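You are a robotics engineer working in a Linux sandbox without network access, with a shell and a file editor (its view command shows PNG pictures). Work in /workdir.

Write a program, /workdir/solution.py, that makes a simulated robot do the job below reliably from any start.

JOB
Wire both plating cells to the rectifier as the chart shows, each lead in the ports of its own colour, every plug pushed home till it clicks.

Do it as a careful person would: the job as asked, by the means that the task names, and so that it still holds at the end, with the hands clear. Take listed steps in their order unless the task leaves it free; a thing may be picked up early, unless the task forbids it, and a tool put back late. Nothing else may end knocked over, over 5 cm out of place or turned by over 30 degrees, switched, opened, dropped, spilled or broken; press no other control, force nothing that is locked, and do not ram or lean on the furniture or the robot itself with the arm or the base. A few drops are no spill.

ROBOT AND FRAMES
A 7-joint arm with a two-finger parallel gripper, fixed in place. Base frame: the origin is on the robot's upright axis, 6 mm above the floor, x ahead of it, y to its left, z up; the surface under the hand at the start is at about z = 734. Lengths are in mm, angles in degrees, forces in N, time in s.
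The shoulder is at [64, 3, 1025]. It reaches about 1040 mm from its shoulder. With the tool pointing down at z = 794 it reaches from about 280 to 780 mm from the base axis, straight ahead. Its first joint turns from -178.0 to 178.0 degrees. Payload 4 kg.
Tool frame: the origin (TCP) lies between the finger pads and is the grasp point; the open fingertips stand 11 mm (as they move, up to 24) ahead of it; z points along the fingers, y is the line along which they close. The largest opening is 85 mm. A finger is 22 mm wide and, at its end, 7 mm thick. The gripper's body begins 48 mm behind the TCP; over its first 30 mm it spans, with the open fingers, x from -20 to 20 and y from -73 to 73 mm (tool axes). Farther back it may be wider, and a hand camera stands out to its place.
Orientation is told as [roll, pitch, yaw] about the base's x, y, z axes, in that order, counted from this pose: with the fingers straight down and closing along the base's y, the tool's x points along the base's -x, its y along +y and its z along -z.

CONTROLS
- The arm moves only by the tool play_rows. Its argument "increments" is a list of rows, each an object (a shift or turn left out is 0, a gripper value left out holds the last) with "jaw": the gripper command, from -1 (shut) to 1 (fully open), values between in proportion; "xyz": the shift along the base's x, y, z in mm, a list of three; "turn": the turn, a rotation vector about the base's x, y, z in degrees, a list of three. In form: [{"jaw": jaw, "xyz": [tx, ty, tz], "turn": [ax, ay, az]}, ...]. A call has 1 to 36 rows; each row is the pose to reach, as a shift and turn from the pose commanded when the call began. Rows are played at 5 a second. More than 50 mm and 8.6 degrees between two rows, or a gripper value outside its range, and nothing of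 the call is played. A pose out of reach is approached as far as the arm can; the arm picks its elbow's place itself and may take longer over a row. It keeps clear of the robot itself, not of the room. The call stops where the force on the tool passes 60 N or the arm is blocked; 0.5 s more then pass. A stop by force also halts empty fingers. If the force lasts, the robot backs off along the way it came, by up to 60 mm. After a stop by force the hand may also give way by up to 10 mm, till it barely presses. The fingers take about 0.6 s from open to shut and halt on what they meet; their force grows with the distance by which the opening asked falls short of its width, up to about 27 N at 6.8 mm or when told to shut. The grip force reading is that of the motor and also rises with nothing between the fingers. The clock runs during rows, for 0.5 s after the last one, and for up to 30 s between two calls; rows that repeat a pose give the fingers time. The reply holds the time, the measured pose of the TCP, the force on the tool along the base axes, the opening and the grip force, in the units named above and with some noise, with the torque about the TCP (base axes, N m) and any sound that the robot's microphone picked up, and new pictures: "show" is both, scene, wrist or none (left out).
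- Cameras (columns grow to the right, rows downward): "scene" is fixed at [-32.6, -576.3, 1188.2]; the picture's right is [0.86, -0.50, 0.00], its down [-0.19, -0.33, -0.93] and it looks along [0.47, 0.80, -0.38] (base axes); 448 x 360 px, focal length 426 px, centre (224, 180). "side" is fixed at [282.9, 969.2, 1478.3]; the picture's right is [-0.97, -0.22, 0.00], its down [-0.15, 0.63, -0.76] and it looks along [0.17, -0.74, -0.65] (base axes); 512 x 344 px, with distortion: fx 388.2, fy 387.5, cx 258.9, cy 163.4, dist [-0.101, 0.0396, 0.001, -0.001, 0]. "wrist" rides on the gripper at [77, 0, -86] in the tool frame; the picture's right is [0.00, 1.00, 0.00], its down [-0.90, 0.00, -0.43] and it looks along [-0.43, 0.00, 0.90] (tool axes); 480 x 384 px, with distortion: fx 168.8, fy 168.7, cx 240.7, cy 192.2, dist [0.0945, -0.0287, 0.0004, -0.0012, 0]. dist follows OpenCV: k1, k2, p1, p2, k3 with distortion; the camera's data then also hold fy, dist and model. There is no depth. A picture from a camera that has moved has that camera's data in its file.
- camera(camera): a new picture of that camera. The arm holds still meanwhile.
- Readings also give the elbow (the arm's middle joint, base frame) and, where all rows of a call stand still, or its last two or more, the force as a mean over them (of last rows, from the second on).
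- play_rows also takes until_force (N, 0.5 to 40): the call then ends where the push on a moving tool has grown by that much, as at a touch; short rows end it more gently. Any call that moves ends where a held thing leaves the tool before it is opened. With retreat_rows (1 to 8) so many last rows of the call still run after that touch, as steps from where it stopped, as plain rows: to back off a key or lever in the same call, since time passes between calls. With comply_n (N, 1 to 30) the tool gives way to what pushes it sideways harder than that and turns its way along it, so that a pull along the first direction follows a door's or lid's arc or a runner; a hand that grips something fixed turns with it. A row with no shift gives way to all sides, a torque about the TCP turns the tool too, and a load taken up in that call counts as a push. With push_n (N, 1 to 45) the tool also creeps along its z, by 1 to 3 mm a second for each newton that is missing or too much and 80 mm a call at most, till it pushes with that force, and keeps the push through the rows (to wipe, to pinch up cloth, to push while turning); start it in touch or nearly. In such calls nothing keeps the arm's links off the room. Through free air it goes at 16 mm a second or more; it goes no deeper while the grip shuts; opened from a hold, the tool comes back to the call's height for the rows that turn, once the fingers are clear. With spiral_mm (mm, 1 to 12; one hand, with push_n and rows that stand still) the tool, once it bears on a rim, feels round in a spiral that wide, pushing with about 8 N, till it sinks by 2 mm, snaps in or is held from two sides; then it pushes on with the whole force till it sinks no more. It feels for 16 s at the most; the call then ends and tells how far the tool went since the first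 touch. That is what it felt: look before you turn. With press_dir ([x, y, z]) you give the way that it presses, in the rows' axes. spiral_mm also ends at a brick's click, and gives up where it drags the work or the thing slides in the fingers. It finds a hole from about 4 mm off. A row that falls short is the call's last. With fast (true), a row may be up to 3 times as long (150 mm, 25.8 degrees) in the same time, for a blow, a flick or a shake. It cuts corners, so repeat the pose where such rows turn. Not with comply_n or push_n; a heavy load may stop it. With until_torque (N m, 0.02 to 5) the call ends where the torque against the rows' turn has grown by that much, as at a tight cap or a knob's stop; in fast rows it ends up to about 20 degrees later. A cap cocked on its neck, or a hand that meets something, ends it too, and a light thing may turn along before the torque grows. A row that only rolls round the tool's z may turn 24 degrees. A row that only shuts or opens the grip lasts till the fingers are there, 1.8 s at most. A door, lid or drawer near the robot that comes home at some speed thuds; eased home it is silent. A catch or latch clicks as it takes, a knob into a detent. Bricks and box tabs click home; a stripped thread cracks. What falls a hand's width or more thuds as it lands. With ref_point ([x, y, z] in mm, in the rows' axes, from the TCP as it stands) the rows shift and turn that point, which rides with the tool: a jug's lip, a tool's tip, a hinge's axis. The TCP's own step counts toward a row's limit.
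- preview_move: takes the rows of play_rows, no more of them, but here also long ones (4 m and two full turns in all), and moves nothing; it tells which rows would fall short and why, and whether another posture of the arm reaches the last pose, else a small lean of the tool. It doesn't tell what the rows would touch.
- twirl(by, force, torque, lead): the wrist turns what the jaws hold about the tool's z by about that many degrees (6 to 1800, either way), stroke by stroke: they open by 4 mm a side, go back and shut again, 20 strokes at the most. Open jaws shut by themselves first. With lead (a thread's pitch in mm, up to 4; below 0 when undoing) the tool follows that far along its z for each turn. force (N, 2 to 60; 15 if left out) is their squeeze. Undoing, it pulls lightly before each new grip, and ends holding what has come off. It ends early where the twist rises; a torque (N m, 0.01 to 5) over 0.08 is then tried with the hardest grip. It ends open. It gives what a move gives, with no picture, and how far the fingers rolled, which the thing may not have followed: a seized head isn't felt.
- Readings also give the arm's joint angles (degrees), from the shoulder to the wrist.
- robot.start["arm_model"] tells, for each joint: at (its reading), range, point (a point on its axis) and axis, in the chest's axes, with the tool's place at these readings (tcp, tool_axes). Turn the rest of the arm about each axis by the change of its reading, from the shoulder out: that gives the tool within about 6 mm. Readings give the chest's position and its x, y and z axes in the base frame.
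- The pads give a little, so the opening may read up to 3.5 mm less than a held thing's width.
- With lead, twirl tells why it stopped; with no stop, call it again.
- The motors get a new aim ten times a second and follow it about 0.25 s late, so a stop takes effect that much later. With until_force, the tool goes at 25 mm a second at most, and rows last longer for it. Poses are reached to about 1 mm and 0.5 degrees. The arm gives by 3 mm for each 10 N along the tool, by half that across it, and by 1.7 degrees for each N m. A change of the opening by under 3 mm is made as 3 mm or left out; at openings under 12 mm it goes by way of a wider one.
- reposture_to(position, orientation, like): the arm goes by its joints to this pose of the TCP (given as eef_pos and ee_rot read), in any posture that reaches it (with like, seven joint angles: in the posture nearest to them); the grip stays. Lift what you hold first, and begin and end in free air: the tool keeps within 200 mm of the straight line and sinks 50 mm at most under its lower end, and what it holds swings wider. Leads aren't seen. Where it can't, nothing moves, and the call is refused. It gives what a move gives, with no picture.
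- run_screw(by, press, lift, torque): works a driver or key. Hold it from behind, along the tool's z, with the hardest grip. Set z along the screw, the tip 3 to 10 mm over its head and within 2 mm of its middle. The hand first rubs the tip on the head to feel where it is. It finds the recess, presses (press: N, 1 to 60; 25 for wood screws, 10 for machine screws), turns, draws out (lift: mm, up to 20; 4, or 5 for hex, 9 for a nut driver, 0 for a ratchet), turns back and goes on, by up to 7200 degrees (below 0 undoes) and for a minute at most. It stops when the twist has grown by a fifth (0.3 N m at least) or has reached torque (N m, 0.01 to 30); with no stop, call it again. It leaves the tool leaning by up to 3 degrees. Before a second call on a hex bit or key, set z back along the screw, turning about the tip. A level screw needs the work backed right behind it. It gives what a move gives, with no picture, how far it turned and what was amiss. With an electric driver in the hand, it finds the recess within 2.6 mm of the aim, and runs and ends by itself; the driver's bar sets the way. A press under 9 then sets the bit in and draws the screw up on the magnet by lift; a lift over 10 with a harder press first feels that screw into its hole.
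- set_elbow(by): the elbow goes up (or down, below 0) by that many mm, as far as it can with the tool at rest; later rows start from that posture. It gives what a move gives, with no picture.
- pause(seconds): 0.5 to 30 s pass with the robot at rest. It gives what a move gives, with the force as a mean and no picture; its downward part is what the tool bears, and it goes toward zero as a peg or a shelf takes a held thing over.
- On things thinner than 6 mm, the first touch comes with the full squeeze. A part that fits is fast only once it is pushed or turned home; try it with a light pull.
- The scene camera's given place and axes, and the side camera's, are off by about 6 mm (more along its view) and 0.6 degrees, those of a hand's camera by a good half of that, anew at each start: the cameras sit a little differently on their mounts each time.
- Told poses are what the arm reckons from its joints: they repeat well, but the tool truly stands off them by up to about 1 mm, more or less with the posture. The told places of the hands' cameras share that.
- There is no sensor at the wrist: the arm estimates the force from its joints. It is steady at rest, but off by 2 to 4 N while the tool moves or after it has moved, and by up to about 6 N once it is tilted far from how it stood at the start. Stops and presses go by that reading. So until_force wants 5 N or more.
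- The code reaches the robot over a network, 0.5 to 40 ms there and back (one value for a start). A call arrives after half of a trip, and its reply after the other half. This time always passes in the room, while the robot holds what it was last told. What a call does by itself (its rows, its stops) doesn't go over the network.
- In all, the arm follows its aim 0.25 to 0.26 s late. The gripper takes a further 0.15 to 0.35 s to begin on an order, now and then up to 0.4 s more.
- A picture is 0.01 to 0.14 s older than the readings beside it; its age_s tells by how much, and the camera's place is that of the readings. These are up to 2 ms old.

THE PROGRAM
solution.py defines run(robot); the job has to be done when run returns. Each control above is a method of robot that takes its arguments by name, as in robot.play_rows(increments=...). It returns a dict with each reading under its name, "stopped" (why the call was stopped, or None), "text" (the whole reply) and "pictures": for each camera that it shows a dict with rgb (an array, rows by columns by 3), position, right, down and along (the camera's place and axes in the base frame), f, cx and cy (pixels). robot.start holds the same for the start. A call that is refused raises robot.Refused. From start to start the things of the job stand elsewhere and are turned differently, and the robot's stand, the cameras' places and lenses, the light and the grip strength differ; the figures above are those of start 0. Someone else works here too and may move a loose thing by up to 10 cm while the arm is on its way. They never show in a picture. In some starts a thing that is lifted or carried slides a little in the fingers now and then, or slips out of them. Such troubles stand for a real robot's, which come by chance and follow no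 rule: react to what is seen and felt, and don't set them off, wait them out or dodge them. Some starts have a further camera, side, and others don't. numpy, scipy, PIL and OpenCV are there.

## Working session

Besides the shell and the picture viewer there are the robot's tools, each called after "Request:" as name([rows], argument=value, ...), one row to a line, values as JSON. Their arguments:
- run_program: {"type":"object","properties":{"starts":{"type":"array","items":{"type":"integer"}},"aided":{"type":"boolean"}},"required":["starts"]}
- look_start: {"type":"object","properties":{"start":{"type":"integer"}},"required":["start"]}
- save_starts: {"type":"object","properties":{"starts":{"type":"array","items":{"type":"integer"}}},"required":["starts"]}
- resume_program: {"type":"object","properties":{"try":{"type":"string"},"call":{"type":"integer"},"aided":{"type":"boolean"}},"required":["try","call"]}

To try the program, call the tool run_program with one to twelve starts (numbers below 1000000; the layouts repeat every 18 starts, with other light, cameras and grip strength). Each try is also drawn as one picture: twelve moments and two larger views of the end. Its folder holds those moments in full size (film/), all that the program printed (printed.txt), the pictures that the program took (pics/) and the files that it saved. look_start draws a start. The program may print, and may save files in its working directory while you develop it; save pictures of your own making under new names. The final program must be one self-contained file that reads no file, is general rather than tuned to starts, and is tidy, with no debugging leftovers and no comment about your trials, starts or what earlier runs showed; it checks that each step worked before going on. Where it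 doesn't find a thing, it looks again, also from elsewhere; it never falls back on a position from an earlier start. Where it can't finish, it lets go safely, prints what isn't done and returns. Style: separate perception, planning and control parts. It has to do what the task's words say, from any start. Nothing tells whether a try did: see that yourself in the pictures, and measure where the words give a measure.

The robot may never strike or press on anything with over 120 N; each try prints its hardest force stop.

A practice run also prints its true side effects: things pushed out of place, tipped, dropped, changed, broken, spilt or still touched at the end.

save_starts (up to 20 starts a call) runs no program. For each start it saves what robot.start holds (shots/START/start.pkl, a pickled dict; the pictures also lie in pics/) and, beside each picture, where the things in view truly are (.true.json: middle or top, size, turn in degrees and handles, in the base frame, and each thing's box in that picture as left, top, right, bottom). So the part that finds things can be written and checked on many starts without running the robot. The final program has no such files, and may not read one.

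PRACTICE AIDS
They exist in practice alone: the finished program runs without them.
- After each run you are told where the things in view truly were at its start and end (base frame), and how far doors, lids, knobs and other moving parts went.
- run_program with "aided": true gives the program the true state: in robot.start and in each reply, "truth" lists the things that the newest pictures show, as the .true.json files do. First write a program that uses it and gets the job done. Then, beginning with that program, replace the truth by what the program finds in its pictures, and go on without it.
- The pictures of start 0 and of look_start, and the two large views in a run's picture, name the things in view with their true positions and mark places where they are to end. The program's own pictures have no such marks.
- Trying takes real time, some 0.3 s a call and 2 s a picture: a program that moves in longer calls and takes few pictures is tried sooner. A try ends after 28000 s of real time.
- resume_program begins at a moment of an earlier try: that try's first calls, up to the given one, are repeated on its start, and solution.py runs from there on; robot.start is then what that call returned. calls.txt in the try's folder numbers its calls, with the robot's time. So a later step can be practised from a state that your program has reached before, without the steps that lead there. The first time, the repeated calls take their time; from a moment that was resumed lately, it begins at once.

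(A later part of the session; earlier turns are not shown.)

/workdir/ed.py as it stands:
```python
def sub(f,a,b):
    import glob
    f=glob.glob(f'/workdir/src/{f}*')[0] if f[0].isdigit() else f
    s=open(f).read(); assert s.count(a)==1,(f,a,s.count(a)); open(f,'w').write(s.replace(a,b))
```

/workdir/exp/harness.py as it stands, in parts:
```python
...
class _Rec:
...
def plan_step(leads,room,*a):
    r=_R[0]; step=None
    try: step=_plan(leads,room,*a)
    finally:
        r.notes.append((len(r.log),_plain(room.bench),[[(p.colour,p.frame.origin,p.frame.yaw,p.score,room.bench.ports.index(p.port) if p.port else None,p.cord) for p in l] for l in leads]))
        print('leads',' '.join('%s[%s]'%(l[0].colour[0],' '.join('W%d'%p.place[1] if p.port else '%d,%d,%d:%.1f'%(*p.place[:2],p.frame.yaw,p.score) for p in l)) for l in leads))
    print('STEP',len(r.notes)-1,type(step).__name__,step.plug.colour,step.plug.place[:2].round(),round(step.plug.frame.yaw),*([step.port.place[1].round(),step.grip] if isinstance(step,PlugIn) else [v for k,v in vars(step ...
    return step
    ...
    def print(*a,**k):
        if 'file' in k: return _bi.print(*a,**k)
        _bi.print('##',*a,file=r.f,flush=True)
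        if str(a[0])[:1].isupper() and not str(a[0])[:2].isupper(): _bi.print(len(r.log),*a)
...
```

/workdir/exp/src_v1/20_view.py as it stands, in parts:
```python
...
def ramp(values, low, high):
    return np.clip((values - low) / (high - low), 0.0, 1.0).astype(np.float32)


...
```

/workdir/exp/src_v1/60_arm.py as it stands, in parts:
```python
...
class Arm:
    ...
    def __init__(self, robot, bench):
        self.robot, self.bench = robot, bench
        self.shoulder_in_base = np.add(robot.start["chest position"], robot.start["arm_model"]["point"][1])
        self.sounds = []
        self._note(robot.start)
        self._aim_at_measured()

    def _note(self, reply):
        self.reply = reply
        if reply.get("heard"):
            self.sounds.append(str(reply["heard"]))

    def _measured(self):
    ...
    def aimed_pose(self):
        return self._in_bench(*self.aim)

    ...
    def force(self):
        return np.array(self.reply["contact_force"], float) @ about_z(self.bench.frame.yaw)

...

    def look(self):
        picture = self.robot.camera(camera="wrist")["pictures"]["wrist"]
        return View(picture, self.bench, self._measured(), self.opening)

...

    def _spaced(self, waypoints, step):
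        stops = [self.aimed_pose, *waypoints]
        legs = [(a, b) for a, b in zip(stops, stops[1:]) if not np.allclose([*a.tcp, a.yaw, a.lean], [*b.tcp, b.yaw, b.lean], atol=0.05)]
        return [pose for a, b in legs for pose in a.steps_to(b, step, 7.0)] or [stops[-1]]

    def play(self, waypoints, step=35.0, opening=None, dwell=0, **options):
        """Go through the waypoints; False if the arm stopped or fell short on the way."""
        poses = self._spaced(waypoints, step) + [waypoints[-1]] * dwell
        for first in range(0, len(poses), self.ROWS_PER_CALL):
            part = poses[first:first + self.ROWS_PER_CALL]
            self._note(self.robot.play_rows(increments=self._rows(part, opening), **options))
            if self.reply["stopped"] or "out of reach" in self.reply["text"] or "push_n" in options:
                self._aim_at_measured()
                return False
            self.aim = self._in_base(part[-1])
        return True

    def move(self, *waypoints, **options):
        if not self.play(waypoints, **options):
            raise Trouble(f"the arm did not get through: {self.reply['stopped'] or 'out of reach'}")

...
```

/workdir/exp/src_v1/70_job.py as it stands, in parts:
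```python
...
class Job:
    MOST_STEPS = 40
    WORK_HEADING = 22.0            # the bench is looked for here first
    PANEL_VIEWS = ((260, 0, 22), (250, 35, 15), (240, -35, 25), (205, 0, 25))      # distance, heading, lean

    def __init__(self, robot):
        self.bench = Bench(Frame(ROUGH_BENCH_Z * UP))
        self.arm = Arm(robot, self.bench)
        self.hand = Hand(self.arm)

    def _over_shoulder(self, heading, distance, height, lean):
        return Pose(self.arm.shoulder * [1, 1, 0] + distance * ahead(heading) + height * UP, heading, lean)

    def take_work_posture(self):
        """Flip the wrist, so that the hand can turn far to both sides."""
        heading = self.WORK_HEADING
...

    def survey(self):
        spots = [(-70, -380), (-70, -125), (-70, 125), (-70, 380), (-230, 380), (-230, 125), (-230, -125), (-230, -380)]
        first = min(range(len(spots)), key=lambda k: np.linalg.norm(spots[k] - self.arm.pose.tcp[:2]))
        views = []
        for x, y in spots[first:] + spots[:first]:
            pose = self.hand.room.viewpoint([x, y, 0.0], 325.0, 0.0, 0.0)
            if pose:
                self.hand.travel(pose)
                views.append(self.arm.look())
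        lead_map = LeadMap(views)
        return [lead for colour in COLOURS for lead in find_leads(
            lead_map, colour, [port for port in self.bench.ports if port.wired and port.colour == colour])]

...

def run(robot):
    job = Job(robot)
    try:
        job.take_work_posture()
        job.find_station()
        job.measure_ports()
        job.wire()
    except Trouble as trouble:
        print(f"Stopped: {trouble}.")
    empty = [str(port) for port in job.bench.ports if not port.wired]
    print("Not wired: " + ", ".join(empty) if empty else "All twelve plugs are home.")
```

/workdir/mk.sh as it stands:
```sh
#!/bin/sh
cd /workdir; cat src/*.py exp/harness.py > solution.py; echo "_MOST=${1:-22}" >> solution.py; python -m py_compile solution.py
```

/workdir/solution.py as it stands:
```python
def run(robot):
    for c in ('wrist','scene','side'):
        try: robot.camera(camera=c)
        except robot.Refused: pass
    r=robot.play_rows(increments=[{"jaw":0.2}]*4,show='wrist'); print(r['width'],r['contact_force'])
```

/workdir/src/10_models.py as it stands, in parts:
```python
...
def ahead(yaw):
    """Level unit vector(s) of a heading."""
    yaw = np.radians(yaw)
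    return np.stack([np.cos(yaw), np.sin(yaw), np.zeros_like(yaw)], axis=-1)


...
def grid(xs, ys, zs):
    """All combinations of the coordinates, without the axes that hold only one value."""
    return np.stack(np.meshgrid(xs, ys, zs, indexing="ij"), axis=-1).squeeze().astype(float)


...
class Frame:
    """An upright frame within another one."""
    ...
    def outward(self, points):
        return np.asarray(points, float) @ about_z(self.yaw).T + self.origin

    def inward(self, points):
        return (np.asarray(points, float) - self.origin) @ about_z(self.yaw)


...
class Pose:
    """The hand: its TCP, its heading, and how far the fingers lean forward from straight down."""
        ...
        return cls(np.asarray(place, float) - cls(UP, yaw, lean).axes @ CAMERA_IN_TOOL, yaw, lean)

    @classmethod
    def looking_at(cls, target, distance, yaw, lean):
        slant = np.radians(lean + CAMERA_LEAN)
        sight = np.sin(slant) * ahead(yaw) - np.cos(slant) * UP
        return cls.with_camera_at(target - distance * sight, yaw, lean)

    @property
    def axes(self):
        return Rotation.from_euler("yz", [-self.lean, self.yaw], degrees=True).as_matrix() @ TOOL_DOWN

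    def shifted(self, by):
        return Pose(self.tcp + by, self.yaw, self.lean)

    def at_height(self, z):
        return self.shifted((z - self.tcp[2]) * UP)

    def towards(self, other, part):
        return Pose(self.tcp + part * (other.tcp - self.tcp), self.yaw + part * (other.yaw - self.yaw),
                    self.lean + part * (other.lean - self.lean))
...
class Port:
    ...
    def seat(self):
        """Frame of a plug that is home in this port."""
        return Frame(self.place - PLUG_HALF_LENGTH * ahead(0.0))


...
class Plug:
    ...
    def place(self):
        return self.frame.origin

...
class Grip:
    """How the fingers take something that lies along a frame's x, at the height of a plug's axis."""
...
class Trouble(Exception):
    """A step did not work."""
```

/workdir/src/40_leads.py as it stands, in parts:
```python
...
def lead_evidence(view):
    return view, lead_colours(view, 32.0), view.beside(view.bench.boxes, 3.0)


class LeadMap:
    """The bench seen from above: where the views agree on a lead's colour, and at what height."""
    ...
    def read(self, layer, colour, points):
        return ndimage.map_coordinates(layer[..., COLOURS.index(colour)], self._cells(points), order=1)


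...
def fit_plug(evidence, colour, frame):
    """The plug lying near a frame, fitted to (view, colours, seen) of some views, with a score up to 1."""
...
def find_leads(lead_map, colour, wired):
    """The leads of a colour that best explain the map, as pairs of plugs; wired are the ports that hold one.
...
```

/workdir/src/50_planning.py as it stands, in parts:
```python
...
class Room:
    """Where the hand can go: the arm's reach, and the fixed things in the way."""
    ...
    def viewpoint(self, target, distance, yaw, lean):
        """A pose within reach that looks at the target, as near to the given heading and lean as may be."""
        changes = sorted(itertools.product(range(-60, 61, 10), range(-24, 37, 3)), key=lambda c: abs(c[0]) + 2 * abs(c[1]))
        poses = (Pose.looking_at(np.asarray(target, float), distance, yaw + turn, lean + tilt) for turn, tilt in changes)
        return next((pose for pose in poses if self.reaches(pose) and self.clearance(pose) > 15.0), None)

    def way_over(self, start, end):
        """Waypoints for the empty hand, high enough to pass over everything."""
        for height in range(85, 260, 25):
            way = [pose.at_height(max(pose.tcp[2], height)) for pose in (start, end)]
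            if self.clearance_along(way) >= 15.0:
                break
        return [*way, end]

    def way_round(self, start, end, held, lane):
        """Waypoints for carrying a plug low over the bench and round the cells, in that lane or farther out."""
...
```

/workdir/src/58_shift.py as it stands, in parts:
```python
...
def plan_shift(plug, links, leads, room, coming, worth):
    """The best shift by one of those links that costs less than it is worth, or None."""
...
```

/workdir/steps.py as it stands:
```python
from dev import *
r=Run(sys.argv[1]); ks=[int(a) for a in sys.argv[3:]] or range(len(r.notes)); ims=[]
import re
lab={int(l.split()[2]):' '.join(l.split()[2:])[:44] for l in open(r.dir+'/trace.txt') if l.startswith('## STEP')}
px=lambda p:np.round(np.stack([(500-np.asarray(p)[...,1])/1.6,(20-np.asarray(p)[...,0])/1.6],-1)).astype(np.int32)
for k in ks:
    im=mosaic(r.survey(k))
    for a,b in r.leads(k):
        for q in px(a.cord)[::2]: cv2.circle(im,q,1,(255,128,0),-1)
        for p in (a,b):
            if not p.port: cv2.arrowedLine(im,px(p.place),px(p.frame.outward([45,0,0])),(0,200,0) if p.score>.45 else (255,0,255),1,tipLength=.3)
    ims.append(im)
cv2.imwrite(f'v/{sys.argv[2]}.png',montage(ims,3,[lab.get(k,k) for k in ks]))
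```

View /workdir/v/a.png

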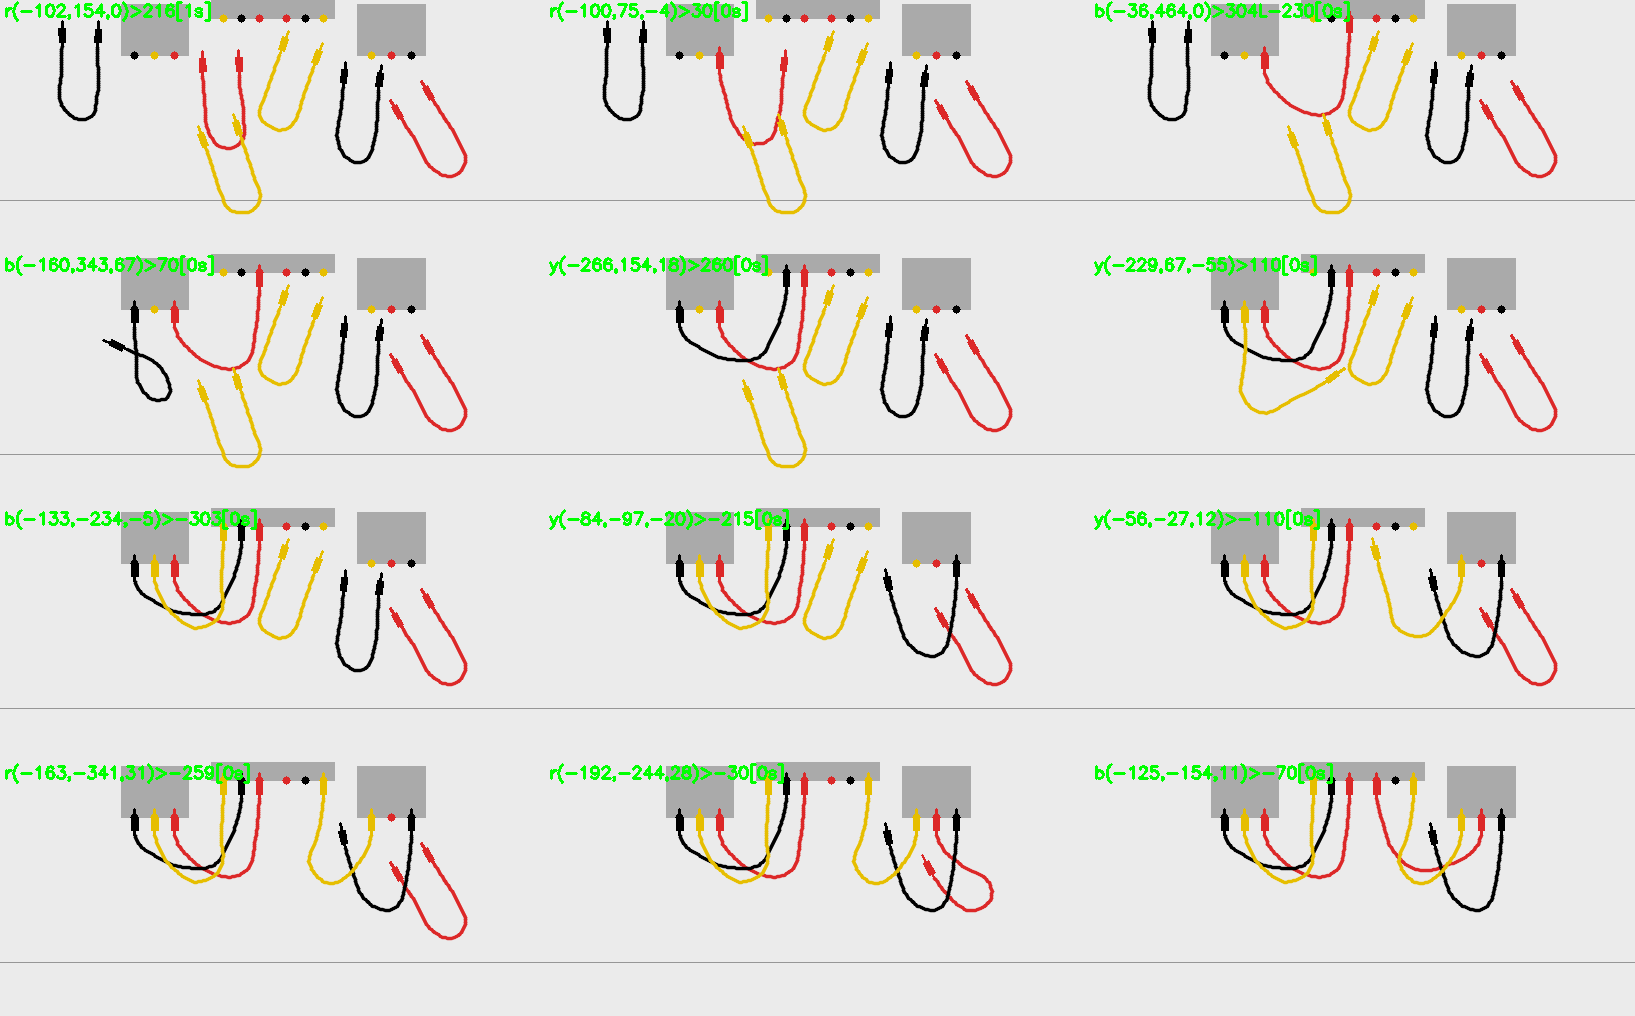

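```bash
cd /workdir && python - <<'E'
from ed import sub
sub('54','''    return float(((2.0 + tall) * ramp(gap - 14.0 * tall, 30.0, 6.0)).max())
''','''    woven = (gaps_between(plug.cord[:30], points).min(axis=1) < CORD_STEP) * np.linspace(0.5, 0.0, 30)
    return float(((2.0 + tall) * ramp(gap - 14.0 * tall, 30.0, 6.0)).max() + woven.max())
''')
sub('54','in the way at a plug, from 0 to 3; tall','in the way at a plug, up to about 3; tall')
sub('56','0.03 * begun','0.1 * begun')
sub('40','''def gaps_between(''','''def looks_empty(lead_map, port):
    """Whether the nearest views of a port agree that no plug of its colour is in it."""
    points, shares = port.seat.outward(grid(np.arange(-34.0, -5.0, 2.0), [-1.0, 1.0], [0.0])), []
    for view, colours, _ in sorted(lead_map.evidence, key=lambda each: np.linalg.norm(each[0].place - port.place))[:3]:
        colours, seen = view.read(points, colours, view.free)
        if seen.min() > 0.99:
            shares.append(colours[..., COLOURS.index(port.colour)].mean())
    return max(shares, default=1.0) < 0.45


def gaps_between(''')
sub('10','''    wired: bool = False
''','''    wired: bool = False
    clicked: bool = False
''')
sub('60','''self.reply["text"] or "push_n" in options:''','''self.reply["text"]:''')
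sub('30',', fingertips=(), felt_z=None):',', fingertips=()):')
sub('30','to what was seen and felt.','to what was seen.')
sub('30','''        if felt_z is not None:
            priors.append(np.full(16, x[8] - felt_z) / 2.0)
''','')
sub('30','''


def read_ports''','''

def read_ports''')
E
cat > src/65_hand.py <<'E'


class Hand:
    """Takes plugs and cords, carries them, pushes plugs home and lets go."""

    OPEN, ON_CORD = 24.0, 2.5      # openings; a cord is not squeezed flat
    TOUCH, SNAG, PROBE, PUSH = 8.0, 12.0, 17.0, 40.0
    HOME = PIN_TIP - PLUG_HALF_LENGTH
    INSIDE = 6.5                   # a pin that went so deep is in its hole, even if the plug is held a little off
    SEARCH = ((0, 0), (0, 1), (0, 2), (0, -1), (1, 0), (-1, 0), (0, 3), (0, -2), (1, 1), (-1, 1), (0, 4), (0, -3))
    SEARCH_STEP = 2.5

    def __init__(self, arm):
        self.arm = arm
        self.pin = None            # tool-frame place of the held plug's pin tip
        self.taken_at = None       # the pose in which that plug lay on the bench

    @property
    def room(self):
        return Room(self.arm.bench, self.arm.shoulder)

    def travel(self, pose, opening=OPEN):
        self.arm.move(*self.room.way_over(self.arm.aimed_pose, pose), step=48.0, opening=opening)

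    def _set_opening(self, opening):
        self.arm.play([self.arm.aimed_pose], opening=opening, dwell=3)

    def _lower(self, pose):
        """Lower the hand to a pose, stopping at a touch; how far it stayed above it."""
        if not self.arm.play([pose], step=5.0, until_force=self.TOUCH):
            self.arm.play([pose.at_height(self.arm.pose.tcp[2] + 0.5)])
        return self.arm.pose.tcp[2] - pose.tcp[2]

    def _grasp(self, pose, opening):
        self.arm.move(pose.shifted(45.0 * UP))
        if self._lower(pose) > 4.5:
            raise Trouble("the fingers came down on something")
        self._set_opening(opening)

    def _holds_plug(self):
        return abs(self.arm.opening - 2 * PLUG_HALF_WIDTH) < 2.0

    def _check_hold(self):
        if not self._holds_plug():
            raise Trouble(f"the fingers stand {self.arm.opening:.1f} mm apart, which is not a plug's width")

    def _lead_along(self, *waypoints):
        """Move what is held slowly; if the cord catches, give it slack again."""
        track = self.arm.spaced(waypoints, 5.0)
        if not self.arm.play(waypoints, step=5.0, until_force=self.SNAG):
            why = self.arm.why_stopped
            reached = np.argmin([np.linalg.norm(pose.tcp - self.arm.pose.tcp) for pose in track])
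            self.arm.play(track[reached::-1][:8], step=5.0)
            raise Trouble(f"the lead could not be moved: {why}")

    def shift(self, step):
        self._grasp(step.way[0], self.ON_CORD if step.link else 0.0)
        if self.arm.opening > 2 * PLUG_HALF_WIDTH + 2.0:
            raise Trouble("the fingers caught more than one thing")
        self._lead_along(*step.way[1:-1])
        self._lower(step.way[-1])

    def take(self, plug, grip, draw_back):
        self._grasp(grip.pose(plug.frame), 0.0)
        self._check_hold()
        pose = self.arm.pose
        self.pin = (plug.frame.outward([PIN_TIP, 0.0, 0.0]) - pose.tcp) @ pose.axes * [1, 0, 1]
        if draw_back:
            self._lead_along(self.arm.aimed_pose.shifted(2.0 * UP - draw_back * ahead(pose.yaw)))
        self.taken_at = Pose(self.arm.pose.tcp, pose.yaw, pose.lean)

    def _with_pin_at(self, port, depth, aside=(0.0, 0.0)):
        pose = Pose(port.place + [depth, *aside], 0.0, self.taken_at.lean)
        return pose.shifted(-pose.axes @ self.pin)

    def _pin_from(self, port):
        pose = self.arm.pose
        return pose.tcp + pose.axes @ self.pin - port.place

    def _carry(self, end, lane=0.0):
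        height = CARRY_HEIGHT - (end.axes @ self.pin)[2]
        lifted = self.arm.aimed_pose.at_height(height)
        self._lead_along(lifted, *self.room.way_round(lifted, end.at_height(height), self.pin[None], lane), end)

    def carry_to(self, port, lane):
        self._carry(self._with_pin_at(port, -STAND_OFF), lane)
        self._check_hold()

    def _advance(self, distance, force):
        self.arm.play([self.arm.aimed_pose.shifted(distance * ahead(0.0))], step=1.5, until_force=force)

    def _clicked(self):
        return any("snap" in sound or "click" in sound for sound in self.arm.sounds)

    def find_hole(self, port):
        """Try the pin on the port's middle, then around it, until it sinks in."""
        self.arm.sounds.clear()
        for aside in self.SEARCH_STEP * np.array(self.SEARCH):
            self.arm.move(self._with_pin_at(port, -6.0, aside), step=4.0)
            self.arm.move(self.arm.aimed_pose.shifted([0.0, *(aside - self._pin_from(port)[1:])]))
            self._check_hold()
            self._advance(self.HOME + 4.0, self.PROBE)
            print("probe", aside, self._pin_from(port), self.arm.force)
            if self._pin_from(port)[0] > self.INSIDE or self._clicked():
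                return self._check_hold()
        raise Trouble(f"the pin did not find the {port}")

    def _push(self, port):
        """Push in short steps until the click, or until the plug goes no farther."""
        for _ in range(7):
            left = self.HOME - self._pin_from(port)[0]
            if self._clicked() or left < -5.0 or -self.arm.force[0] > self.PUSH + 5.0:
                break
            self._advance(np.clip(left + 3.0, 3.0, 6.0), self.PUSH)
            print("push", self._pin_from(port), self.arm.force, self.arm.sounds)
        self.arm.play([Pose(self.arm.pose.tcp - ahead(0.0), 0.0, self.taken_at.lean)], step=3.0)

    def _regrip(self, port, along):
        """Take a plug that sticks in a port at another place along it."""
        self._set_opening(self.OPEN)
        frame = Frame(port.seat.origin - 3.0 * ahead(0.0))
        pose = Grip(self.taken_at.lean, along, 0.0, self.OPEN).pose(frame)
        self.arm.play([pose], step=5.0, until_force=self.TOUCH)
        self._set_opening(0.0)
        self.pin = (frame.outward([PIN_TIP, 0.0, 0.0]) - pose.tcp) @ pose.axes

    def push_home(self, port):
        """Push the plug home, if need be by its shoulders; one that does not click is drawn out again if it comes."""
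        self._push(port)
        if not self._clicked():
            self._regrip(port, PLUG_TAIL - 6.0)
            self._push(port)
        port.clicked = self._clicked()
        if not port.clicked:
            self._regrip(port, -4.0)
            self._advance(-self.HOME - STAND_OFF, self.PUSH)
            if self._holds_plug() and self._pin_from(port)[0] < 0.0:
                raise Trouble(f"the plug did not click in the {port}")
        port.wired, self.taken_at = True, None

    def put_back(self):
        """Lay a plug that is still held where it was taken from, or failing that below the hand."""
        try:
            self._lead_along(self.arm.aimed_pose.shifted(-STAND_OFF * ahead(0.0)))
            self._carry(self.taken_at.shifted(15.0 * UP))
        except Trouble as trouble:
            print(f"Laying the plug down here: {trouble}.")
        self._lower(self.arm.aimed_pose.at_height(self.taken_at.tcp[2] + 1.0))

    def let_go(self):
        """Lay down what is held, open the fingers and lift the hand clear."""
        if self.taken_at and self.arm.opening > CORD_RADIUS:
            self.put_back()
        self.taken_at = None
        pose = self.arm.aimed_pose
        for opening in (self.OPEN, 2 * self.OPEN) if pose.tcp[2] < 85.0 else ():
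            self._set_opening(opening)
            if self.arm.play([pose.at_height(95.0)], step=5.0, until_force=self.SNAG):
                break
            self.arm.play([pose], step=5.0, until_force=self.TOUCH)
E
python - <<'E'
s=open('/workdir/src/70_job.py').read()
s=s[:s.index('    def survey(self):')]+'''    def survey(self, setbacks):
        """Look over the bench and find the leads; after a setback, from other places and farther to the sides."""
        heading, spread = self.SURVEY_CHANGES[setbacks % len(self.SURVEY_CHANGES)]
        spots = np.array(self.SURVEY_SPOTS) * [1.0, spread]
        views = []
        for x, y in np.roll(spots, -np.linalg.norm(spots - self.arm.pose.tcp[:2], axis=1).argmin(), axis=0):
            pose = self.hand.room.viewpoint([x, y, 0.0], 325.0, heading, 0.0)
            if pose:
                self.hand.travel(pose)
                views.append(self.arm.look())
        lead_map = LeadMap(views)
        for port in self.bench.ports:
            if port.wired and looks_empty(lead_map, port):
                print(f"There is no plug in the {port} any more.")
                port.wired = port.clicked = False
        return [lead for colour in COLOURS for lead in find_leads(
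            lead_map, colour, [port for port in self.bench.ports if port.wired and port.colour == colour])]

    def approach(self, plug, pose, opening, check):
        """Go over a grip and, if asked, check from there that the plug still lies where it was seen."""
        self.hand.travel(pose.shifted(LOOK_HEIGHT * UP), opening)
        if check:
            seen = fit_plug([lead_evidence(self.arm.look())], plug.colour, plug.frame)
            print("close", round(seen.score, 2), plug.frame.inward(seen.place), round(seen.frame.yaw - plug.frame.yaw))
            if seen.score < 0.25 or (np.abs(plug.frame.inward(seen.place)[:2]) > [10.0, 5.0]).any():
                raise Trouble(f"the {plug.colour} plug is no longer where it was seen")

    def carry_out(self, step):
        if isinstance(step, Shift):
            self.bench.attempts.append(step.way[0].tcp)
            self.approach(step.plug, step.way[0], step.grip.opening, check=False)
            self.hand.shift(step)
        else:
            self.bench.attempts.append(step.plug.place)
            self.approach(step.plug, step.grip.pose(step.plug.frame), step.grip.opening, check=True)
            self.hand.take(step.plug, step.grip, step.draw_back)
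            self.hand.carry_to(step.port, step.lane)
            self.hand.find_hole(step.port)
            self.hand.push_home(step.port)
            self.bench.attempts.pop()

    def wire(self):
        setbacks = 0
        for _ in range(self.MOST_STEPS):
            try:
                leads = self.survey(setbacks)
                if all(port.wired for port in self.bench.ports):
                    return
                self.carry_out(plan_step(leads, self.hand.room))
                setbacks = 0
            except Trouble as trouble:
                print(f"Trying again: {trouble}.")
                setbacks += 1
            self.hand.let_go()
            if setbacks > self.MOST_SETBACKS:
                raise Trouble("too many steps in a row failed")


'''+s[s.index('def run(robot)'):]
s=s.replace('''    MOST_STEPS = 40
''','''    MOST_STEPS, MOST_SETBACKS = 60, 12
''').replace('''# distance, heading, lean
''','''# distance, heading, lean
    SURVEY_SPOTS = ((-70, -380), (-70, -125), (-70, 125), (-70, 380),
                    (-230, 380), (-230, 125), (-230, -125), (-230, -380))
    SURVEY_CHANGES = ((0.0, 1.0), (15.0, 1.25), (-15.0, 0.8))                      # heading, spread
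''')
open('/workdir/src/70_job.py','w').write(s)
from ed import sub
sub('60','''    def _spaced(self, waypoints, step):
        stops = [self.aimed_pose, *waypoints]
        legs = [(a, b) for a, b in zip(stops, stops[1:]) if not np.allclose([*a.tcp, a.yaw, a.lean], [*b.tcp, b.yaw, b.lean], atol=0.05)]
''','''    def spaced(self, waypoints, step):
        """Poses from the present aim through the waypoints, no more than a step apart."""
        stops = [self.aimed_pose, *waypoints]
        legs = [(a, b) for a, b in zip(stops, stops[1:])
                if not np.allclose([*a.tcp, a.yaw, a.lean], [*b.tcp, b.yaw, b.lean], atol=0.05)]
''')
sub('60','self._spaced(','self.spaced(')
sub('60','''    def look(self):''','''    @property
    def why_stopped(self):
        return str(self.reply["stopped"] or "out of reach").split(" (")[0]

    def look(self):''')
sub('60','''{self.reply['stopped'] or 'out of reach'}''','{self.why_stopped}')
sub('exp/harness.py',"""    print('STEP',len(r.notes)-1,type(step).__name__,step.plug.colour,step.plug.place[:2].round(),round(step.plug.frame.yaw),*([step.port.place[1].round(),step.grip] if isinstance(step,PlugIn) else [v for k,v in vars(step).items() if k!='plug']))""",
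"""    s=step; p=s.plug; h='%s(%d,%d,%d)'%(p.colour[0],*p.place[:2],p.frame.yaw); g=' g%d/%d/%d'%(s.grip.lean,s.grip.along,s.grip.above_bench)
    print('STEP',len(r.notes)-1,h+'>%d'%s.port.place[1]+('L%d'%s.lane if s.lane else '')+('D' if s.draw_back else '')+g if isinstance(s,PlugIn) else 'SHIFT '+h+'k%d(%d,%d)>(%d,%d,%+d)'%(s.link,*s.way[0].tcp[:2],*s.way[-1].tcp[:2],s.way[-1].yaw-s.way[0].yaw)+g)""")
sub('steps.py','[:44]','[:60]')
E
grep -h "left the tool" runs/008_start2/printed.txt | cut -c1-300; ./mk.sh 24
```

```text
115 Trying again: the arm did not get through: stopped in row 9: the held thing left the tool; the commanded pose is now the measured one.
```

```bash
cd /workdir && cat > exp/e10.py <<'E'

def _wire(self):
    H=self.hand
    for k in range(4):
        try:
            leads=self.survey(0); step=plan_step(leads,H.room)
            if k==3:
                sh=plan_shift(step.plug,[3,4,6],leads,H.room,[],np.inf); print('pinch',sh.link,sh.way[0],sh.way[-1]); self.carry_out(sh)
            else:
                self.approach(step.plug, step.grip.pose(step.plug.frame), step.grip.opening, check=True)
                H.take(step.plug, step.grip, step.draw_back); H.carry_to(step.port, step.lane)
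                H.SEARCH_STEP=1.0
                H.SEARCH=[[(0,5),(0,4),(0,3),(0,2),(0,1),(0,0)],[(4,0),(3,0),(2,0),(1,0),(0,0)],[(0,-4),(0,-3),(0,-2),(0,-1),(0,0)]][k]
                H.PROBE=17 if k<2 else 10
                H.find_hole(step.port)
                if k==0: H._clicked=lambda:False
                if k==2:
                    H._regrip(step.port, PLUG_TAIL-6.0); self.arm.look()
                H.push_home(step.port)
        except Trouble as t: print('Trouble',t)
        H.__dict__.pop('_clicked',None)
        H.let_go()
    plan_step(self.survey(1),H.room)
Job.wire=_wire
E
./mk.sh; cat exp/e10.py >> solution.py
```

```text
(no output)
```

Request:
run_program(starts=[15], aided=true)

```text
start 15: the program ran to its end; ended at 427 s after 239 calls; force stops 0; side effects: none; picture: runs/010_start15/film.png
truly, at the start (base frame, mm): black lead middle [406.0, 323.0, 750.0]; black plug middle [510.0, 387.0, 754.0], turned -78.0 degrees; black plug middle [527.0, 309.0, 754.0], turned -78.0 degrees; yellow lead middle [367.0, 266.0, 751.0]; yellow plug middle [489.0, 252.0, 754.0], turned -115.0 degrees; yellow plug middle [454.0, 181.0, 754.0], turned -116.0 degrees; red lead middle [371.0, 112.0, 750.0]; red plug middle [492.0, 130.0, 754.0], turned -101.0 degrees; red plug middle [477.0, 51.0, 754.0], turned -101.0 degrees; yellow lead middle [337.0, -32.0, 750.0]; yellow plug middle [451.0, 10.0, 754.0], turned -89.0 degrees; yellow plug middle [453.0, -70.0, 754.0], turned -89.0 degrees; black lead middle [299.0, -156.0, 750.0]; black plug middle [412.0, -111.0, 754.0], turned -87.0 degrees; black plug middle [416.0, -190.0, 754.0], turned -87.0 degrees; red lead middle [345.0, -269.0, 750.0]
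truly, at the end (base frame, mm): black lead middle [406.0, 324.0, 750.0]; black plug middle [509.0, 387.0, 754.0], turned -78.0 degrees; black plug middle [527.0, 309.0, 754.0], turned -78.0 degrees; yellow lead middle [442.0, 295.0, 759.0]; yellow plug middle [591.0, 282.0, 787.0], turned -98.0 degrees; yellow plug middle [459.0, 175.0, 754.0], turned -138.0 degrees; red lead middle [374.0, 134.0, 750.0]; red plug middle [489.0, 130.0, 754.0], turned -108.0 degrees; red plug middle [475.0, 57.0, 754.0], turned -118.0 degrees; yellow lead middle [350.0, 11.0, 750.0]; yellow plug middle [458.0, 3.0, 754.0], turned -121.0 degrees; yellow plug middle [452.0, -71.0, 754.0], turned -109.0 degrees; black lead middle [299.0, -156.0, 750.0]; black plug middle [412.0, -111.0, 754.0], turned -87.0 degrees; black plug middle [416.0, -190.0, 754.0], turned -87.0 degrees; red lead middle [345.0, -269.0, 750.0]
88 Trouble the plug did not click in the yellow port of the zinc cell
194 Trouble the plug did not click in the red port of the zinc cell
240 Not wired: red port of the zinc cell, black port of the zinc cell, black port of the nickel cell, red port of the nickel cell, yellow port of the nickel cell, red port of the zinc channel, black port of the zinc channel, yellow port of the zinc channel, yellow port of the nickel channel, black port of the nickel channel, red port of the nickel channel
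steps 5 real 467 cpu 86
```

```bash
cd /workdir && cat > tr.sh <<'E'
#!/bin/sh
# tr.sh run from to
awk -v a=$2 -v b=$3 '/^[0-9]/{n=$1} n>=a&&n<=b' /workdir/runs/$1/trace.txt | grep -v '^## leads\|camera$' | sed "s/the force on the tool changed by as much as was[^{]*/TOUCH/; s/{'until_force': \([0-9]*\)[.0-9]*}/uf\1/; s/stopped in //; s/, / /g; s/np.float64//g; s/\([0-9]\.[0-9]\)[0-9]*/\1/g; s/ q \[[^]]*\]//; s/'stops so far[^}]*//" | cut -c1-170
E
grep '^##' runs/010_start15/trace.txt | grep -v leads | cut -c1-130; ./tr.sh 010_start15 66 92; ./tr.sh 010_start15 178 196
```

```text
## bench 67 Frame(origin=array([648.2,  11.3, 747. ]), yaw=np.float64(-7.814540809719613)) [-1.5  2.1 -3.6 -0.1  0.1  0.2]
## STEP 0 y(-193,219,-16)>260 g20/-4/1
## close 0.94 [-1.6 -0.6  0. ] -1
## probe [0. 5.] [-0.4  1.2  5. ] [-1.5 -3.3 -1. ]
## probe [0. 4.] [-0.3  1.1  4. ] [ 0.3 -3.3  0.6]
## probe [0. 3.] [-0.3  1.1  3.4] [-0.6 -4.5 -0.5]
## probe [0. 2.] [ 9.9 -0.5  0.1] [-10.1  -4.6   0.1]
## push [13.1 -0.7 -0.2] [-13.3  -6.3   0.1] []
## push [15.4 -0.7 -0.2] [-21.6  -8.8   2.5] ['snap']
## push [15.4 -0.6 -0.2] [-26.5  -9.8   3.6] ['snap']
## push [15.5 -0.5 -0.6] [-31.  -10.6   5. ] ['snap']
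## push [16.1 -0.1 -1.6] [-34.5 -11.9   6.9] ['snap']
## push [17.4 -0.1 -2.1] [-37.4 -13.    7.9] ['snap']
## push [23.6 -0.  -2.7] [-32.9 -13.5   4.2] ['snap']
## push [14.3 -0.1 -0.1] [-7.  -5.1  5.7] ['snap']
## push [15.1  0.3 -0.4] [-14.9  -7.2   6.6] ['snap']
## push [15.6  0.5 -0.6] [-19.9  -7.5   8.4] ['snap']
## push [16.   0.6 -0.9] [-23.1  -8.8   9.6] ['snap']
## push [16.7  0.6 -0.9] [-27.7 -10.5  11.1] ['snap']
## push [16.8  1.  -1.3] [-31.7 -11.1  11.5] ['snap']
## push [17.2  1.1 -1.6] [-35.7 -11.9  13.1] ['snap']
## Trouble the plug did not click in the yellow port of the zinc cell
## STEP 1 y(-191,218,-19)>260 g20/-4/1
## close 0.94 [-2.  -0.3  0. ] 0
## probe [4. 0.] [-1.1  5.5 -0.7] [-2.1 -2.8  0.3]
## probe [3. 0.] [-1.1  4.1 -0.8] [-1.4 -3.1 -0.8]
## probe [2. 0.] [-1.   2.7 -1.1] [-3.2 -3.1 -0.1]
## probe [1. 0.] [ 9.5 -0.3 -0.3] [-10.   -4.    2.2]
## push [13.7 -0.4 -0.2] [-12.   -7.4   4.6] ['snap']
## STEP 2 r(-173,96,-2)>216L-230 g20/-4/1
## close 0.95 [-1.4  0.5  0. ] -1
## probe [ 0. -4.] [-0.3  1.1 -4.6] [-0.2 -3.3 -0.5]
## probe [ 0. -3.] [-0.2  0.2 -4.3] [ 0.2 -3.7  1.4]
## probe [ 0. -2.] [-0.1  0.3 -2.3] [-2.5 -3.3  0.9]
## probe [ 0. -1.] [ 0.9  0.1 -1.1] [-1.6 -4.3  0.8]
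## probe [0. 0.] [ 9.7 -0.6 -0.1] [-1.6 -3.3 -0.1]
## push [13.4  0.8 -0.3] [-7.6 -3.6  2.6] []
## push [14.2  1.1 -1.2] [-17.   -6.1   6.4] []
## push [14.3  1.5 -1.6] [-23.1  -6.9   8.4] []
## push [14.2  1.9 -1.9] [-31.2  -8.7  11. ] []
## push [14.2  2.1 -2.4] [-38.6 -10.3  13.3] []
## push [14.4  2.1 -2.8] [-45.8 -11.6  17.8] []
## push [13.2  0.9 -0.5] [-9.3 -3.5  2.2] []
## push [14.   1.3 -1.1] [-18.3  -6.5   5. ] []
## push [14.1  1.7 -1.6] [-24.9  -7.8   7.2] []
## push [14.5  2.  -2.1] [-32.7  -9.6  10. ] []
## push [14.6  2.1 -2.6] [-41.2 -11.1  12.6] []
## push [14.6  2.2 -3. ] [-47.  -12.2  16.5] []
## Trouble the plug did not click in the red port of the zinc cell
## STEP 3 y(-198,-28,9)>-110 g12/-4/1
## pinch 3 Pose(tcp=array([-273.4,  -40.6,   24.6]), yaw=np.float64(9.293149016190199), lean=0.0) Pose(tcp=array([-261. ,   -2.6, 
## STEP 4 y(-191,-31,-23)>-110 g20/-4/1
## Not wired: red port of the zinc cell, black port of the zinc cell, black port of the nickel cell, red port of the nickel cell, 
66 113.4 uf40 [578.0 282.9 808.5] [-0.3 -19.0 -7.9] F [-22.6 -5.8 2.5] w 13.9 29.3  {'heard': 'snap'}
## push [15.4 -0.7 -0.2] [-21.6  -8.8   2.5] ['snap']
67 114.5 uf40 [578.1 282.9 808.6] [-0.4 -18.8 -7.7] F [-27.6 -6.1 3.6] w 13.9 28.8  
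## push [15.4 -0.6 -0.2] [-26.5  -9.8   3.6] ['snap']
68 115.6 uf40 [578.3 282.9 808.5] [-0.5 -18.4 -7.7] F [-32.2 -6.3 5.0] w 13.9 29.0  
## push [15.5 -0.5 -0.6] [-31.  -10.6   5. ] ['snap']
69 116.8 uf40 [579.2 283.1 807.9] [-0.6 -17.9 -7.6] F [-35.8 -7.1 6.9] w 13.9 29.1  
## push [16.1 -0.1 -1.6] [-34.5 -11.9   6.9] ['snap']
70 117.7 uf40 [580.6 283.0 807.6] [-0.6 -17.6 -7.6] F [-38.8 -7.8 7.9] w 13.9 29.4  
## push [17.4 -0.1 -2.1] [-37.4 -13.    7.9] ['snap']
71 118.6 uf40 [586.7 282.2 806.9] [-0.6 -17.7 -7.6] F [-34.4 -8.9 4.2] w 13.9 28.2  
## push [23.6 -0.  -2.7] [-32.9 -13.5   4.2] ['snap']
72 120.6  [585.9 282.0 806.2] [0.3 -19.4 -8.0] F [-3.1 -2.2 -2.1] w 13.9 28.3  
73 122.3  [586.1 282.5 807.4] [0.2 -19.8 -7.9] F [-4.4 -2.9 -0.9] w 24.1 0.0  
74 124.4 uf8 [549.4 286.0 806.6] [0.1 -20.0 -8.0] F [1.4 -3.7 1.2] w 24.1 0.1  
75 126.2  [549.1 286.3 806.7] [0.1 -20.0 -8.0] F [1.2 -3.8 2.7] w 3.1 25.0  
76 127.5 uf40 [550.3 287.3 806.8] [0.0 -19.6 -7.8] F [-7.6 -4.1 5.7] w 3.1 25.2  
## push [14.3 -0.1 -0.1] [-7.  -5.1  5.7] ['snap']
77 128.8 uf40 [551.2 287.4 806.9] [-0.2 -19.2 -7.7] F [-15.7 -5.1 6.6] w 3.7 24.6  
## push [15.1  0.3 -0.4] [-14.9  -7.2   6.6] ['snap']
78 129.9 uf40 [551.9 287.4 807.1] [-0.3 -18.9 -7.6] F [-20.7 -4.7 8.4] w 4.1 25.2  
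## push [15.6  0.5 -0.6] [-19.9  -7.5   8.4] ['snap']
79 131.1 uf40 [552.4 287.3 807.2] [-0.4 -18.6 -7.5] F [-24.1 -5.6 9.6] w 4.1 25.1  
## push [16.   0.6 -0.9] [-23.1  -8.8   9.6] ['snap']
80 132.0 uf40 [553.1 287.2 807.4] [-0.4 -18.4 -7.5] F [-28.9 -6.6 11.1] w 4.1 25.4  
## push [16.7  0.6 -0.9] [-27.7 -10.5  11.1] ['snap']
81 132.9 uf40 [553.4 287.3 807.5] [-0.5 -18.0 -7.3] F [-32.9 -6.7 11.5] w 4.1 25.7  
## push [16.8  1.  -1.3] [-31.7 -11.1  11.5] ['snap']
82 133.8 uf40 [553.9 287.4 807.4] [-0.6 -17.8 -7.3] F [-37.0 -6.9 13.1] w 4.1 25.6  
## push [17.2  1.1 -1.6] [-35.7 -11.9  13.1] ['snap']
83 136.0  [550.6 287.3 807.3] [0.1 -19.7 -7.8] F [-4.3 -2.5 0.2] w 3.1 24.7  
84 138.6  [549.6 287.6 807.0] [0.0 -19.6 -7.9] F [0.8 -2.1 -0.8] w 24.1 0.0  
85 140.1 uf8 [576.5 283.0 805.9] [-0.1 -20.1 -8.2] F [-2.0 -3.7 -0.1] w 24.1 0.0  
86 141.8  [576.4 283.3 805.8] [-0.1 -20.1 -8.2] F [-2.9 -1.9 0.0] w 13.9 28.7  
87 146.1 uf40 [548.4 287.2 806.1] [0.0 -20.2 -8.1] F [-0.6 -4.9 -0.9] w 13.9 28.9  {'heard': 'pop'}
## Trouble the plug did not click in the yellow port of the zinc cell
88 147.3 uf12 [536.4 288.4 805.8] [0.0 -20.2 -8.1] F [1.5 -1.8 -0.3] w 13.9 29.2  
89 153.2 uf12 [476.0 258.4 789.9] [0.2 -20.1 -25.1] F [1.3 -3.3 1.7] w 13.9 29.1  
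90 154.3 uf8 [476.1 258.2 776.0] [0.2 -20.1 -25.1] F [-1.7 -3.9 1.8] w 13.9 28.9  
91 156.1  [476.1 258.2 776.0] [0.2 -20.1 -25.1] F [-1.8 -4.0 1.9] w 24.1 0.0  
92 159.4 uf12 [476.3 258.5 841.9] [0.2 -20.1 -25.1] F [0.7 -2.0 -1.6] w 24.1 0.2  
178 315.5 uf40 [545.0 245.1 806.9] [-0.4 -18.3 -7.2] F [-47.0 -5.3 17.8] w 4.1 25.8  
## push [14.4  2.1 -2.8] [-45.8 -11.6  17.8] []
179 318.0  [543.4 245.0 806.7] [0.3 -20.9 -7.9] F [-1.2 -3.6 1.5] w 3.1 25.2  
180 319.8  [543.8 245.7 806.7] [0.3 -20.9 -7.9] F [-1.4 -4.2 1.3] w 24.1 0.1  
181 320.5 uf8 [542.0 244.5 805.7] [0.2 -20.9 -7.8] F [0.2 -2.9 -0.4] w 24.1 0.0  
182 322.2  [541.9 244.5 806.9] [0.2 -21.0 -7.8] F [-0.3 -2.7 1.9] w 3.7 25.7  
183 323.6 uf40 [543.0 244.7 806.6] [0.1 -20.4 -7.7] F [-9.7 -2.2 2.2] w 3.7 25.7  
## push [13.2  0.9 -0.5] [-9.3 -3.5  2.2] []
184 324.9 uf40 [544.0 244.9 806.6] [-0.1 -19.9 -7.6] F [-19.0 -4.0 5.0] w 3.7 25.3  
## push [14.   1.3 -1.1] [-18.3  -6.5   5. ] []
185 326.2 uf40 [544.3 245.0 806.6] [-0.2 -19.5 -7.4] F [-25.7 -4.3 7.2] w 3.7 26.0  
## push [14.1  1.7 -1.6] [-24.9  -7.8   7.2] []
186 327.6 uf40 [544.8 245.1 806.6] [-0.4 -19.1 -7.3] F [-33.7 -5.1 10.0] w 3.7 25.6  
## push [14.5  2.  -2.1] [-32.7  -9.6  10. ] []
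187 328.9 uf40 [545.1 245.1 806.7] [-0.6 -18.6 -7.2] F [-42.3 -5.4 12.6] w 3.7 25.5  
## push [14.6  2.1 -2.6] [-41.2 -11.1  12.6] []
188 330.0 uf40 [545.3 245.1 806.8] [-0.6 -18.2 -7.2] F [-48.2 -5.7 16.5] w 3.7 25.4  
## push [14.6  2.2 -3. ] [-47.  -12.2  16.5] []
189 332.6  [543.2 245.0 806.7] [0.1 -20.8 -7.8] F [-2.9 -4.3 0.3] w 3.1 25.8  
190 334.3  [543.5 246.0 806.7] [0.6 -21.0 -8.0] F [-0.2 -5.6 -0.4] w 24.1 0.0  
191 336.0 uf8 [569.2 240.9 806.2] [0.6 -21.0 -8.1] F [-1.7 -2.4 0.3] w 24.1 0.1  
192 337.8  [569.1 240.1 806.1] [0.4 -20.9 -8.2] F [-1.6 -3.8 0.6] w 13.9 28.8  
193 342.1 uf40 [541.8 244.8 806.7] [0.6 -21.0 -8.0] F [0.6 -3.8 -0.8] w 13.9 28.2  
## Trouble the plug did not click in the red port of the zinc cell
194 343.2 uf12 [529.6 246.5 806.2] [0.6 -21.0 -8.0] F [1.7 -1.7 -0.2] w 13.9 29.1  
195 351.0 uf12 [477.1 132.4 799.1] [0.4 -21.3 -10.4] F [-2.5 -3.5 0.1] w 13.9 28.8  
196 351.9 uf12 [477.5 132.3 789.0] [0.4 -21.3 -10.5] F [0.1 -2.2 1.0] w 13.9 28.8  
```

```bash
cd /workdir && python - <<'E'
from ed import sub
s=open('src/65_hand.py').read()
a,b=s.index('    def _advance('),s.index('    def put_back(')
s=s[:a]+'''    def _advance(self, distance, force):
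        self.arm.play([self.arm.aimed_pose.shifted(distance * ahead(0.0))], step=1.5, until_force=force)

    def _begin_push(self):
        self.idle_force, self.clicks_before = self.arm.force, self.arm.clicks

    def _clicked(self):
        return self.arm.clicks > self.clicks_before

    def find_hole(self, port):
        """Try the pin on the port's middle, then around it, until it sinks in."""
        for aside in self.SEARCH:
            self.arm.move(self._with_pin_at(port, -6.0, aside), step=4.0)
            self.arm.move(self.arm.aimed_pose.shifted([0.0, *(aside - self._pin_from(port)[1:])]))
            self._check_hold()
            self._begin_push()
            self._advance(self.HOME + 4.0, self.PROBE)
            print("probe", aside, self._pin_from(port), self.arm.force)
            if self._pin_from(port)[0] > self.INSIDE or self._clicked():
                return self._check_hold()
        raise Trouble(f"the pin did not find the {port}")

    def _push(self, most):
        """Push on in short steps, yielding sideways, until the click or until the force or the way is used up."""
        start = self.arm.pose
        for _ in range(14):
            load = self.arm.force - self.idle_force
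            if self._clicked() or -load[0] > self.PUSH or self.arm.pose.tcp[0] > start.tcp[0] + most:
                break
            self.arm.play([self.arm.aimed_pose.shifted([3.0, *(self.YIELD * load[1:])])], step=1.5)
            print("push", self.arm.pose.tcp - start.tcp, self.arm.force - self.idle_force, self._clicked())
        self.arm.play([Pose(self.arm.pose.tcp - ahead(0.0), 0.0, start.lean)], step=3.0)
        return self._clicked()

    def press(self, port):
        """Push a plug that sticks in a port by its shoulders, the fingers astride its cord; True at a click."""
        pose = self.BEHIND.pose(port.seat)
        self._set_opening(self.BEHIND.opening)
        self._lead_along(pose.at_height(max(pose.tcp[2], self.arm.pose.tcp[2])), pose)
        self._set_opening(self.ASTRIDE)
        self._begin_push()
        return self._push(self.HOME)

    def push_home(self, port):
        """Push the held plug home; one that does not click is drawn out again if it comes."""
        taken_at, self.taken_at, port.wired = self.taken_at, None, True
        port.clicked = self._push(self.HOME + 5.0 - self._pin_from(port)[0]) or self.press(port)
        if not port.clicked:
            self.taken_at = taken_at
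            self._set_opening(self.OPEN)
            self.arm.play([self._with_pin_at(port, self.HOME - 3.0)], step=5.0, until_force=self.TOUCH)
            self._set_opening(0.0)
            self._advance(-self.HOME - STAND_OFF, self.PUSH)
            if self._holds_plug() and self._pin_from(port)[0] < 0.0:
                port.wired = False
                raise Trouble(f"the plug did not click in the {port}")
            self.taken_at = None

'''+s[b:]
s=s.replace('''    OPEN, ON_CORD = 24.0, 2.5      # openings; a cord is not squeezed flat
    TOUCH, SNAG, PROBE, PUSH = 8.0, 12.0, 17.0, 40.0
''','''    OPEN, ASTRIDE, ON_CORD = 24.0, 7.0, 2.5                  # openings; a cord is not squeezed flat
    TOUCH, SNAG, PROBE, PUSH = 8.0, 12.0, 17.0, 40.0         # forces
    YIELD = 0.25                   # mm for each newton of side load on a pin
    BEHIND = Grip(20.0, -37.0, 0.0, 20.0)
''')
a,b=s.index('    SEARCH = '),s.index('\n    def __init__')
s=s[:a]+'''    SEARCH = ((0, 0), (0, 2), (0, -2), (2, 1), (-2, 1), (0, 4), (2, -1), (-2, -1),
              (0, 6), (0, -4), (2, 3), (-2, 3), (0, 8), (0, -6))       # to the left, up
'''+s[b:]
s=s.replace('''lay on the bench
''','''lay on the bench
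        self._begin_push()
''',1)
open('src/65_hand.py','w').write(s)
sub('60','        self.sounds = []\n','        self.clicks = self.pops = 0                  # plugs heard to go home, and to come out\n')
sub('60','''        if reply.get("heard"):
            self.sounds.append(str(reply["heard"]))
''','''        heard = str(reply.get("heard"))
        self.clicks += "snap" in heard or "click" in heard
        self.pops += "pop" in heard
''')
sub('70','''    def wire(self):''','''    def press_loose_plugs(self):
        """If a plug was heard to come out but all still sit in their ports, press them until it clicks again."""
        for port in sorted(self.bench.ports, key=lambda port: port.clicked):
            if port.wired and self.arm.clicks - self.arm.pops < sum(port.wired for port in self.bench.ports):
                try:
                    self.hand.travel(Hand.BEHIND.pose(port.seat).shifted(35.0 * UP))
                    port.clicked |= self.hand.press(port)
                except Trouble as trouble:
                    print(f"The plug in the {port} could not be pressed: {trouble}.")
                self.hand.let_go()

    def wire(self):''')
E
cat > exp/e10.py <<'E'

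def _wire(self):
    H=self.hand
    for k in range(4):
        try:
            leads=self.survey(0); step=plan_step(leads,H.room)
            self.approach(step.plug, step.grip.pose(step.plug.frame), step.grip.opening, check=True)
            H.take(step.plug, step.grip, step.draw_back); H.carry_to(step.port, step.lane)
            H.PROBE=17 if k!=0 else 10
            H.find_hole(step.port)
            if k==0:
                step.port.clicked=H.press(step.port); step.port.wired=True; H.taken_at=None
            else: H.push_home(step.port)
            if k==2:
                for _ in range(8):
                    H._advance(-2,40); print('pull',H._pin_from(step.port),self.arm.force,self.arm.pops)
                    if self.arm.pops: break
        except Trouble as t: print('Trouble',t)
        H.let_go()
    self.press_loose_plugs(); print('count',self.arm.clicks,self.arm.pops)
Job.wire=_wire
E
./mk.sh; cat exp/e10.py >> solution.py; ./tr.sh 010_start15 214 226
```

```text
214 374.3  [409.6 427.8 953.9] [0.3 -0.4 -8.1] F [0.5 -1.6 -2.4] w 24.1 0.1  
## STEP 3 y(-198,-28,9)>-110 g12/-4/1
## pinch 3 Pose(tcp=array([-273.4  -40.6   24.6]) yaw=(9.2) lean=0.0) Pose(tcp=array([-261.    -2.6   27.6]) yaw=(-30.7) lean=0.0)
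216 395.5  [371.7 8.4 830.2] [0.5 -0.3 1.0] F [-1.3 -0.3 -0.6] w 13.9 0.0  
217 396.2  [371.5 8.8 815.4] [0.5 -0.3 1.5] F [0.1 -0.6 0.8] w 13.9 0.1  
218 398.7 uf8 [371.8 8.7 771.1] [0.5 -0.2 1.5] F [-0.6 -2.0 2.0] w 13.9 0.1  
219 400.5  [371.8 8.7 771.1] [0.4 -0.2 1.5] F [-1.3 -2.6 -1.1] w 3.7 4.8  
220 403.1 uf12 [389.2 44.9 776.5] [0.3 -0.3 -38.5] F [0.2 -1.1 0.3] w 3.7 4.6  
221 403.9 uf8 [389.4 44.5 773.9] [0.3 -0.3 -38.5] F [0.2 -1.0 1.9] w 3.7 4.9  
222 405.8  [389.3 44.5 773.9] [0.3 -0.3 -38.5] F [0.1 -1.1 1.9] w 23.5 0.0  
223 409.1 uf12 [389.2 44.6 841.4] [0.3 -0.3 -38.5] F [-0.6 -0.3 -2.4] w 23.5 0.0  
224 411.1  [335.9 -120.1 953.1] [0.5 -0.7 7.1] F [-0.7 -0.5 -1.6] w 23.5 0.0  
226 413.8  [293.3 -434.5 954.2] [0.2 -0.4 7.2] F [-1.0 -0.8 -0.6] w 23.5 0.2  
```

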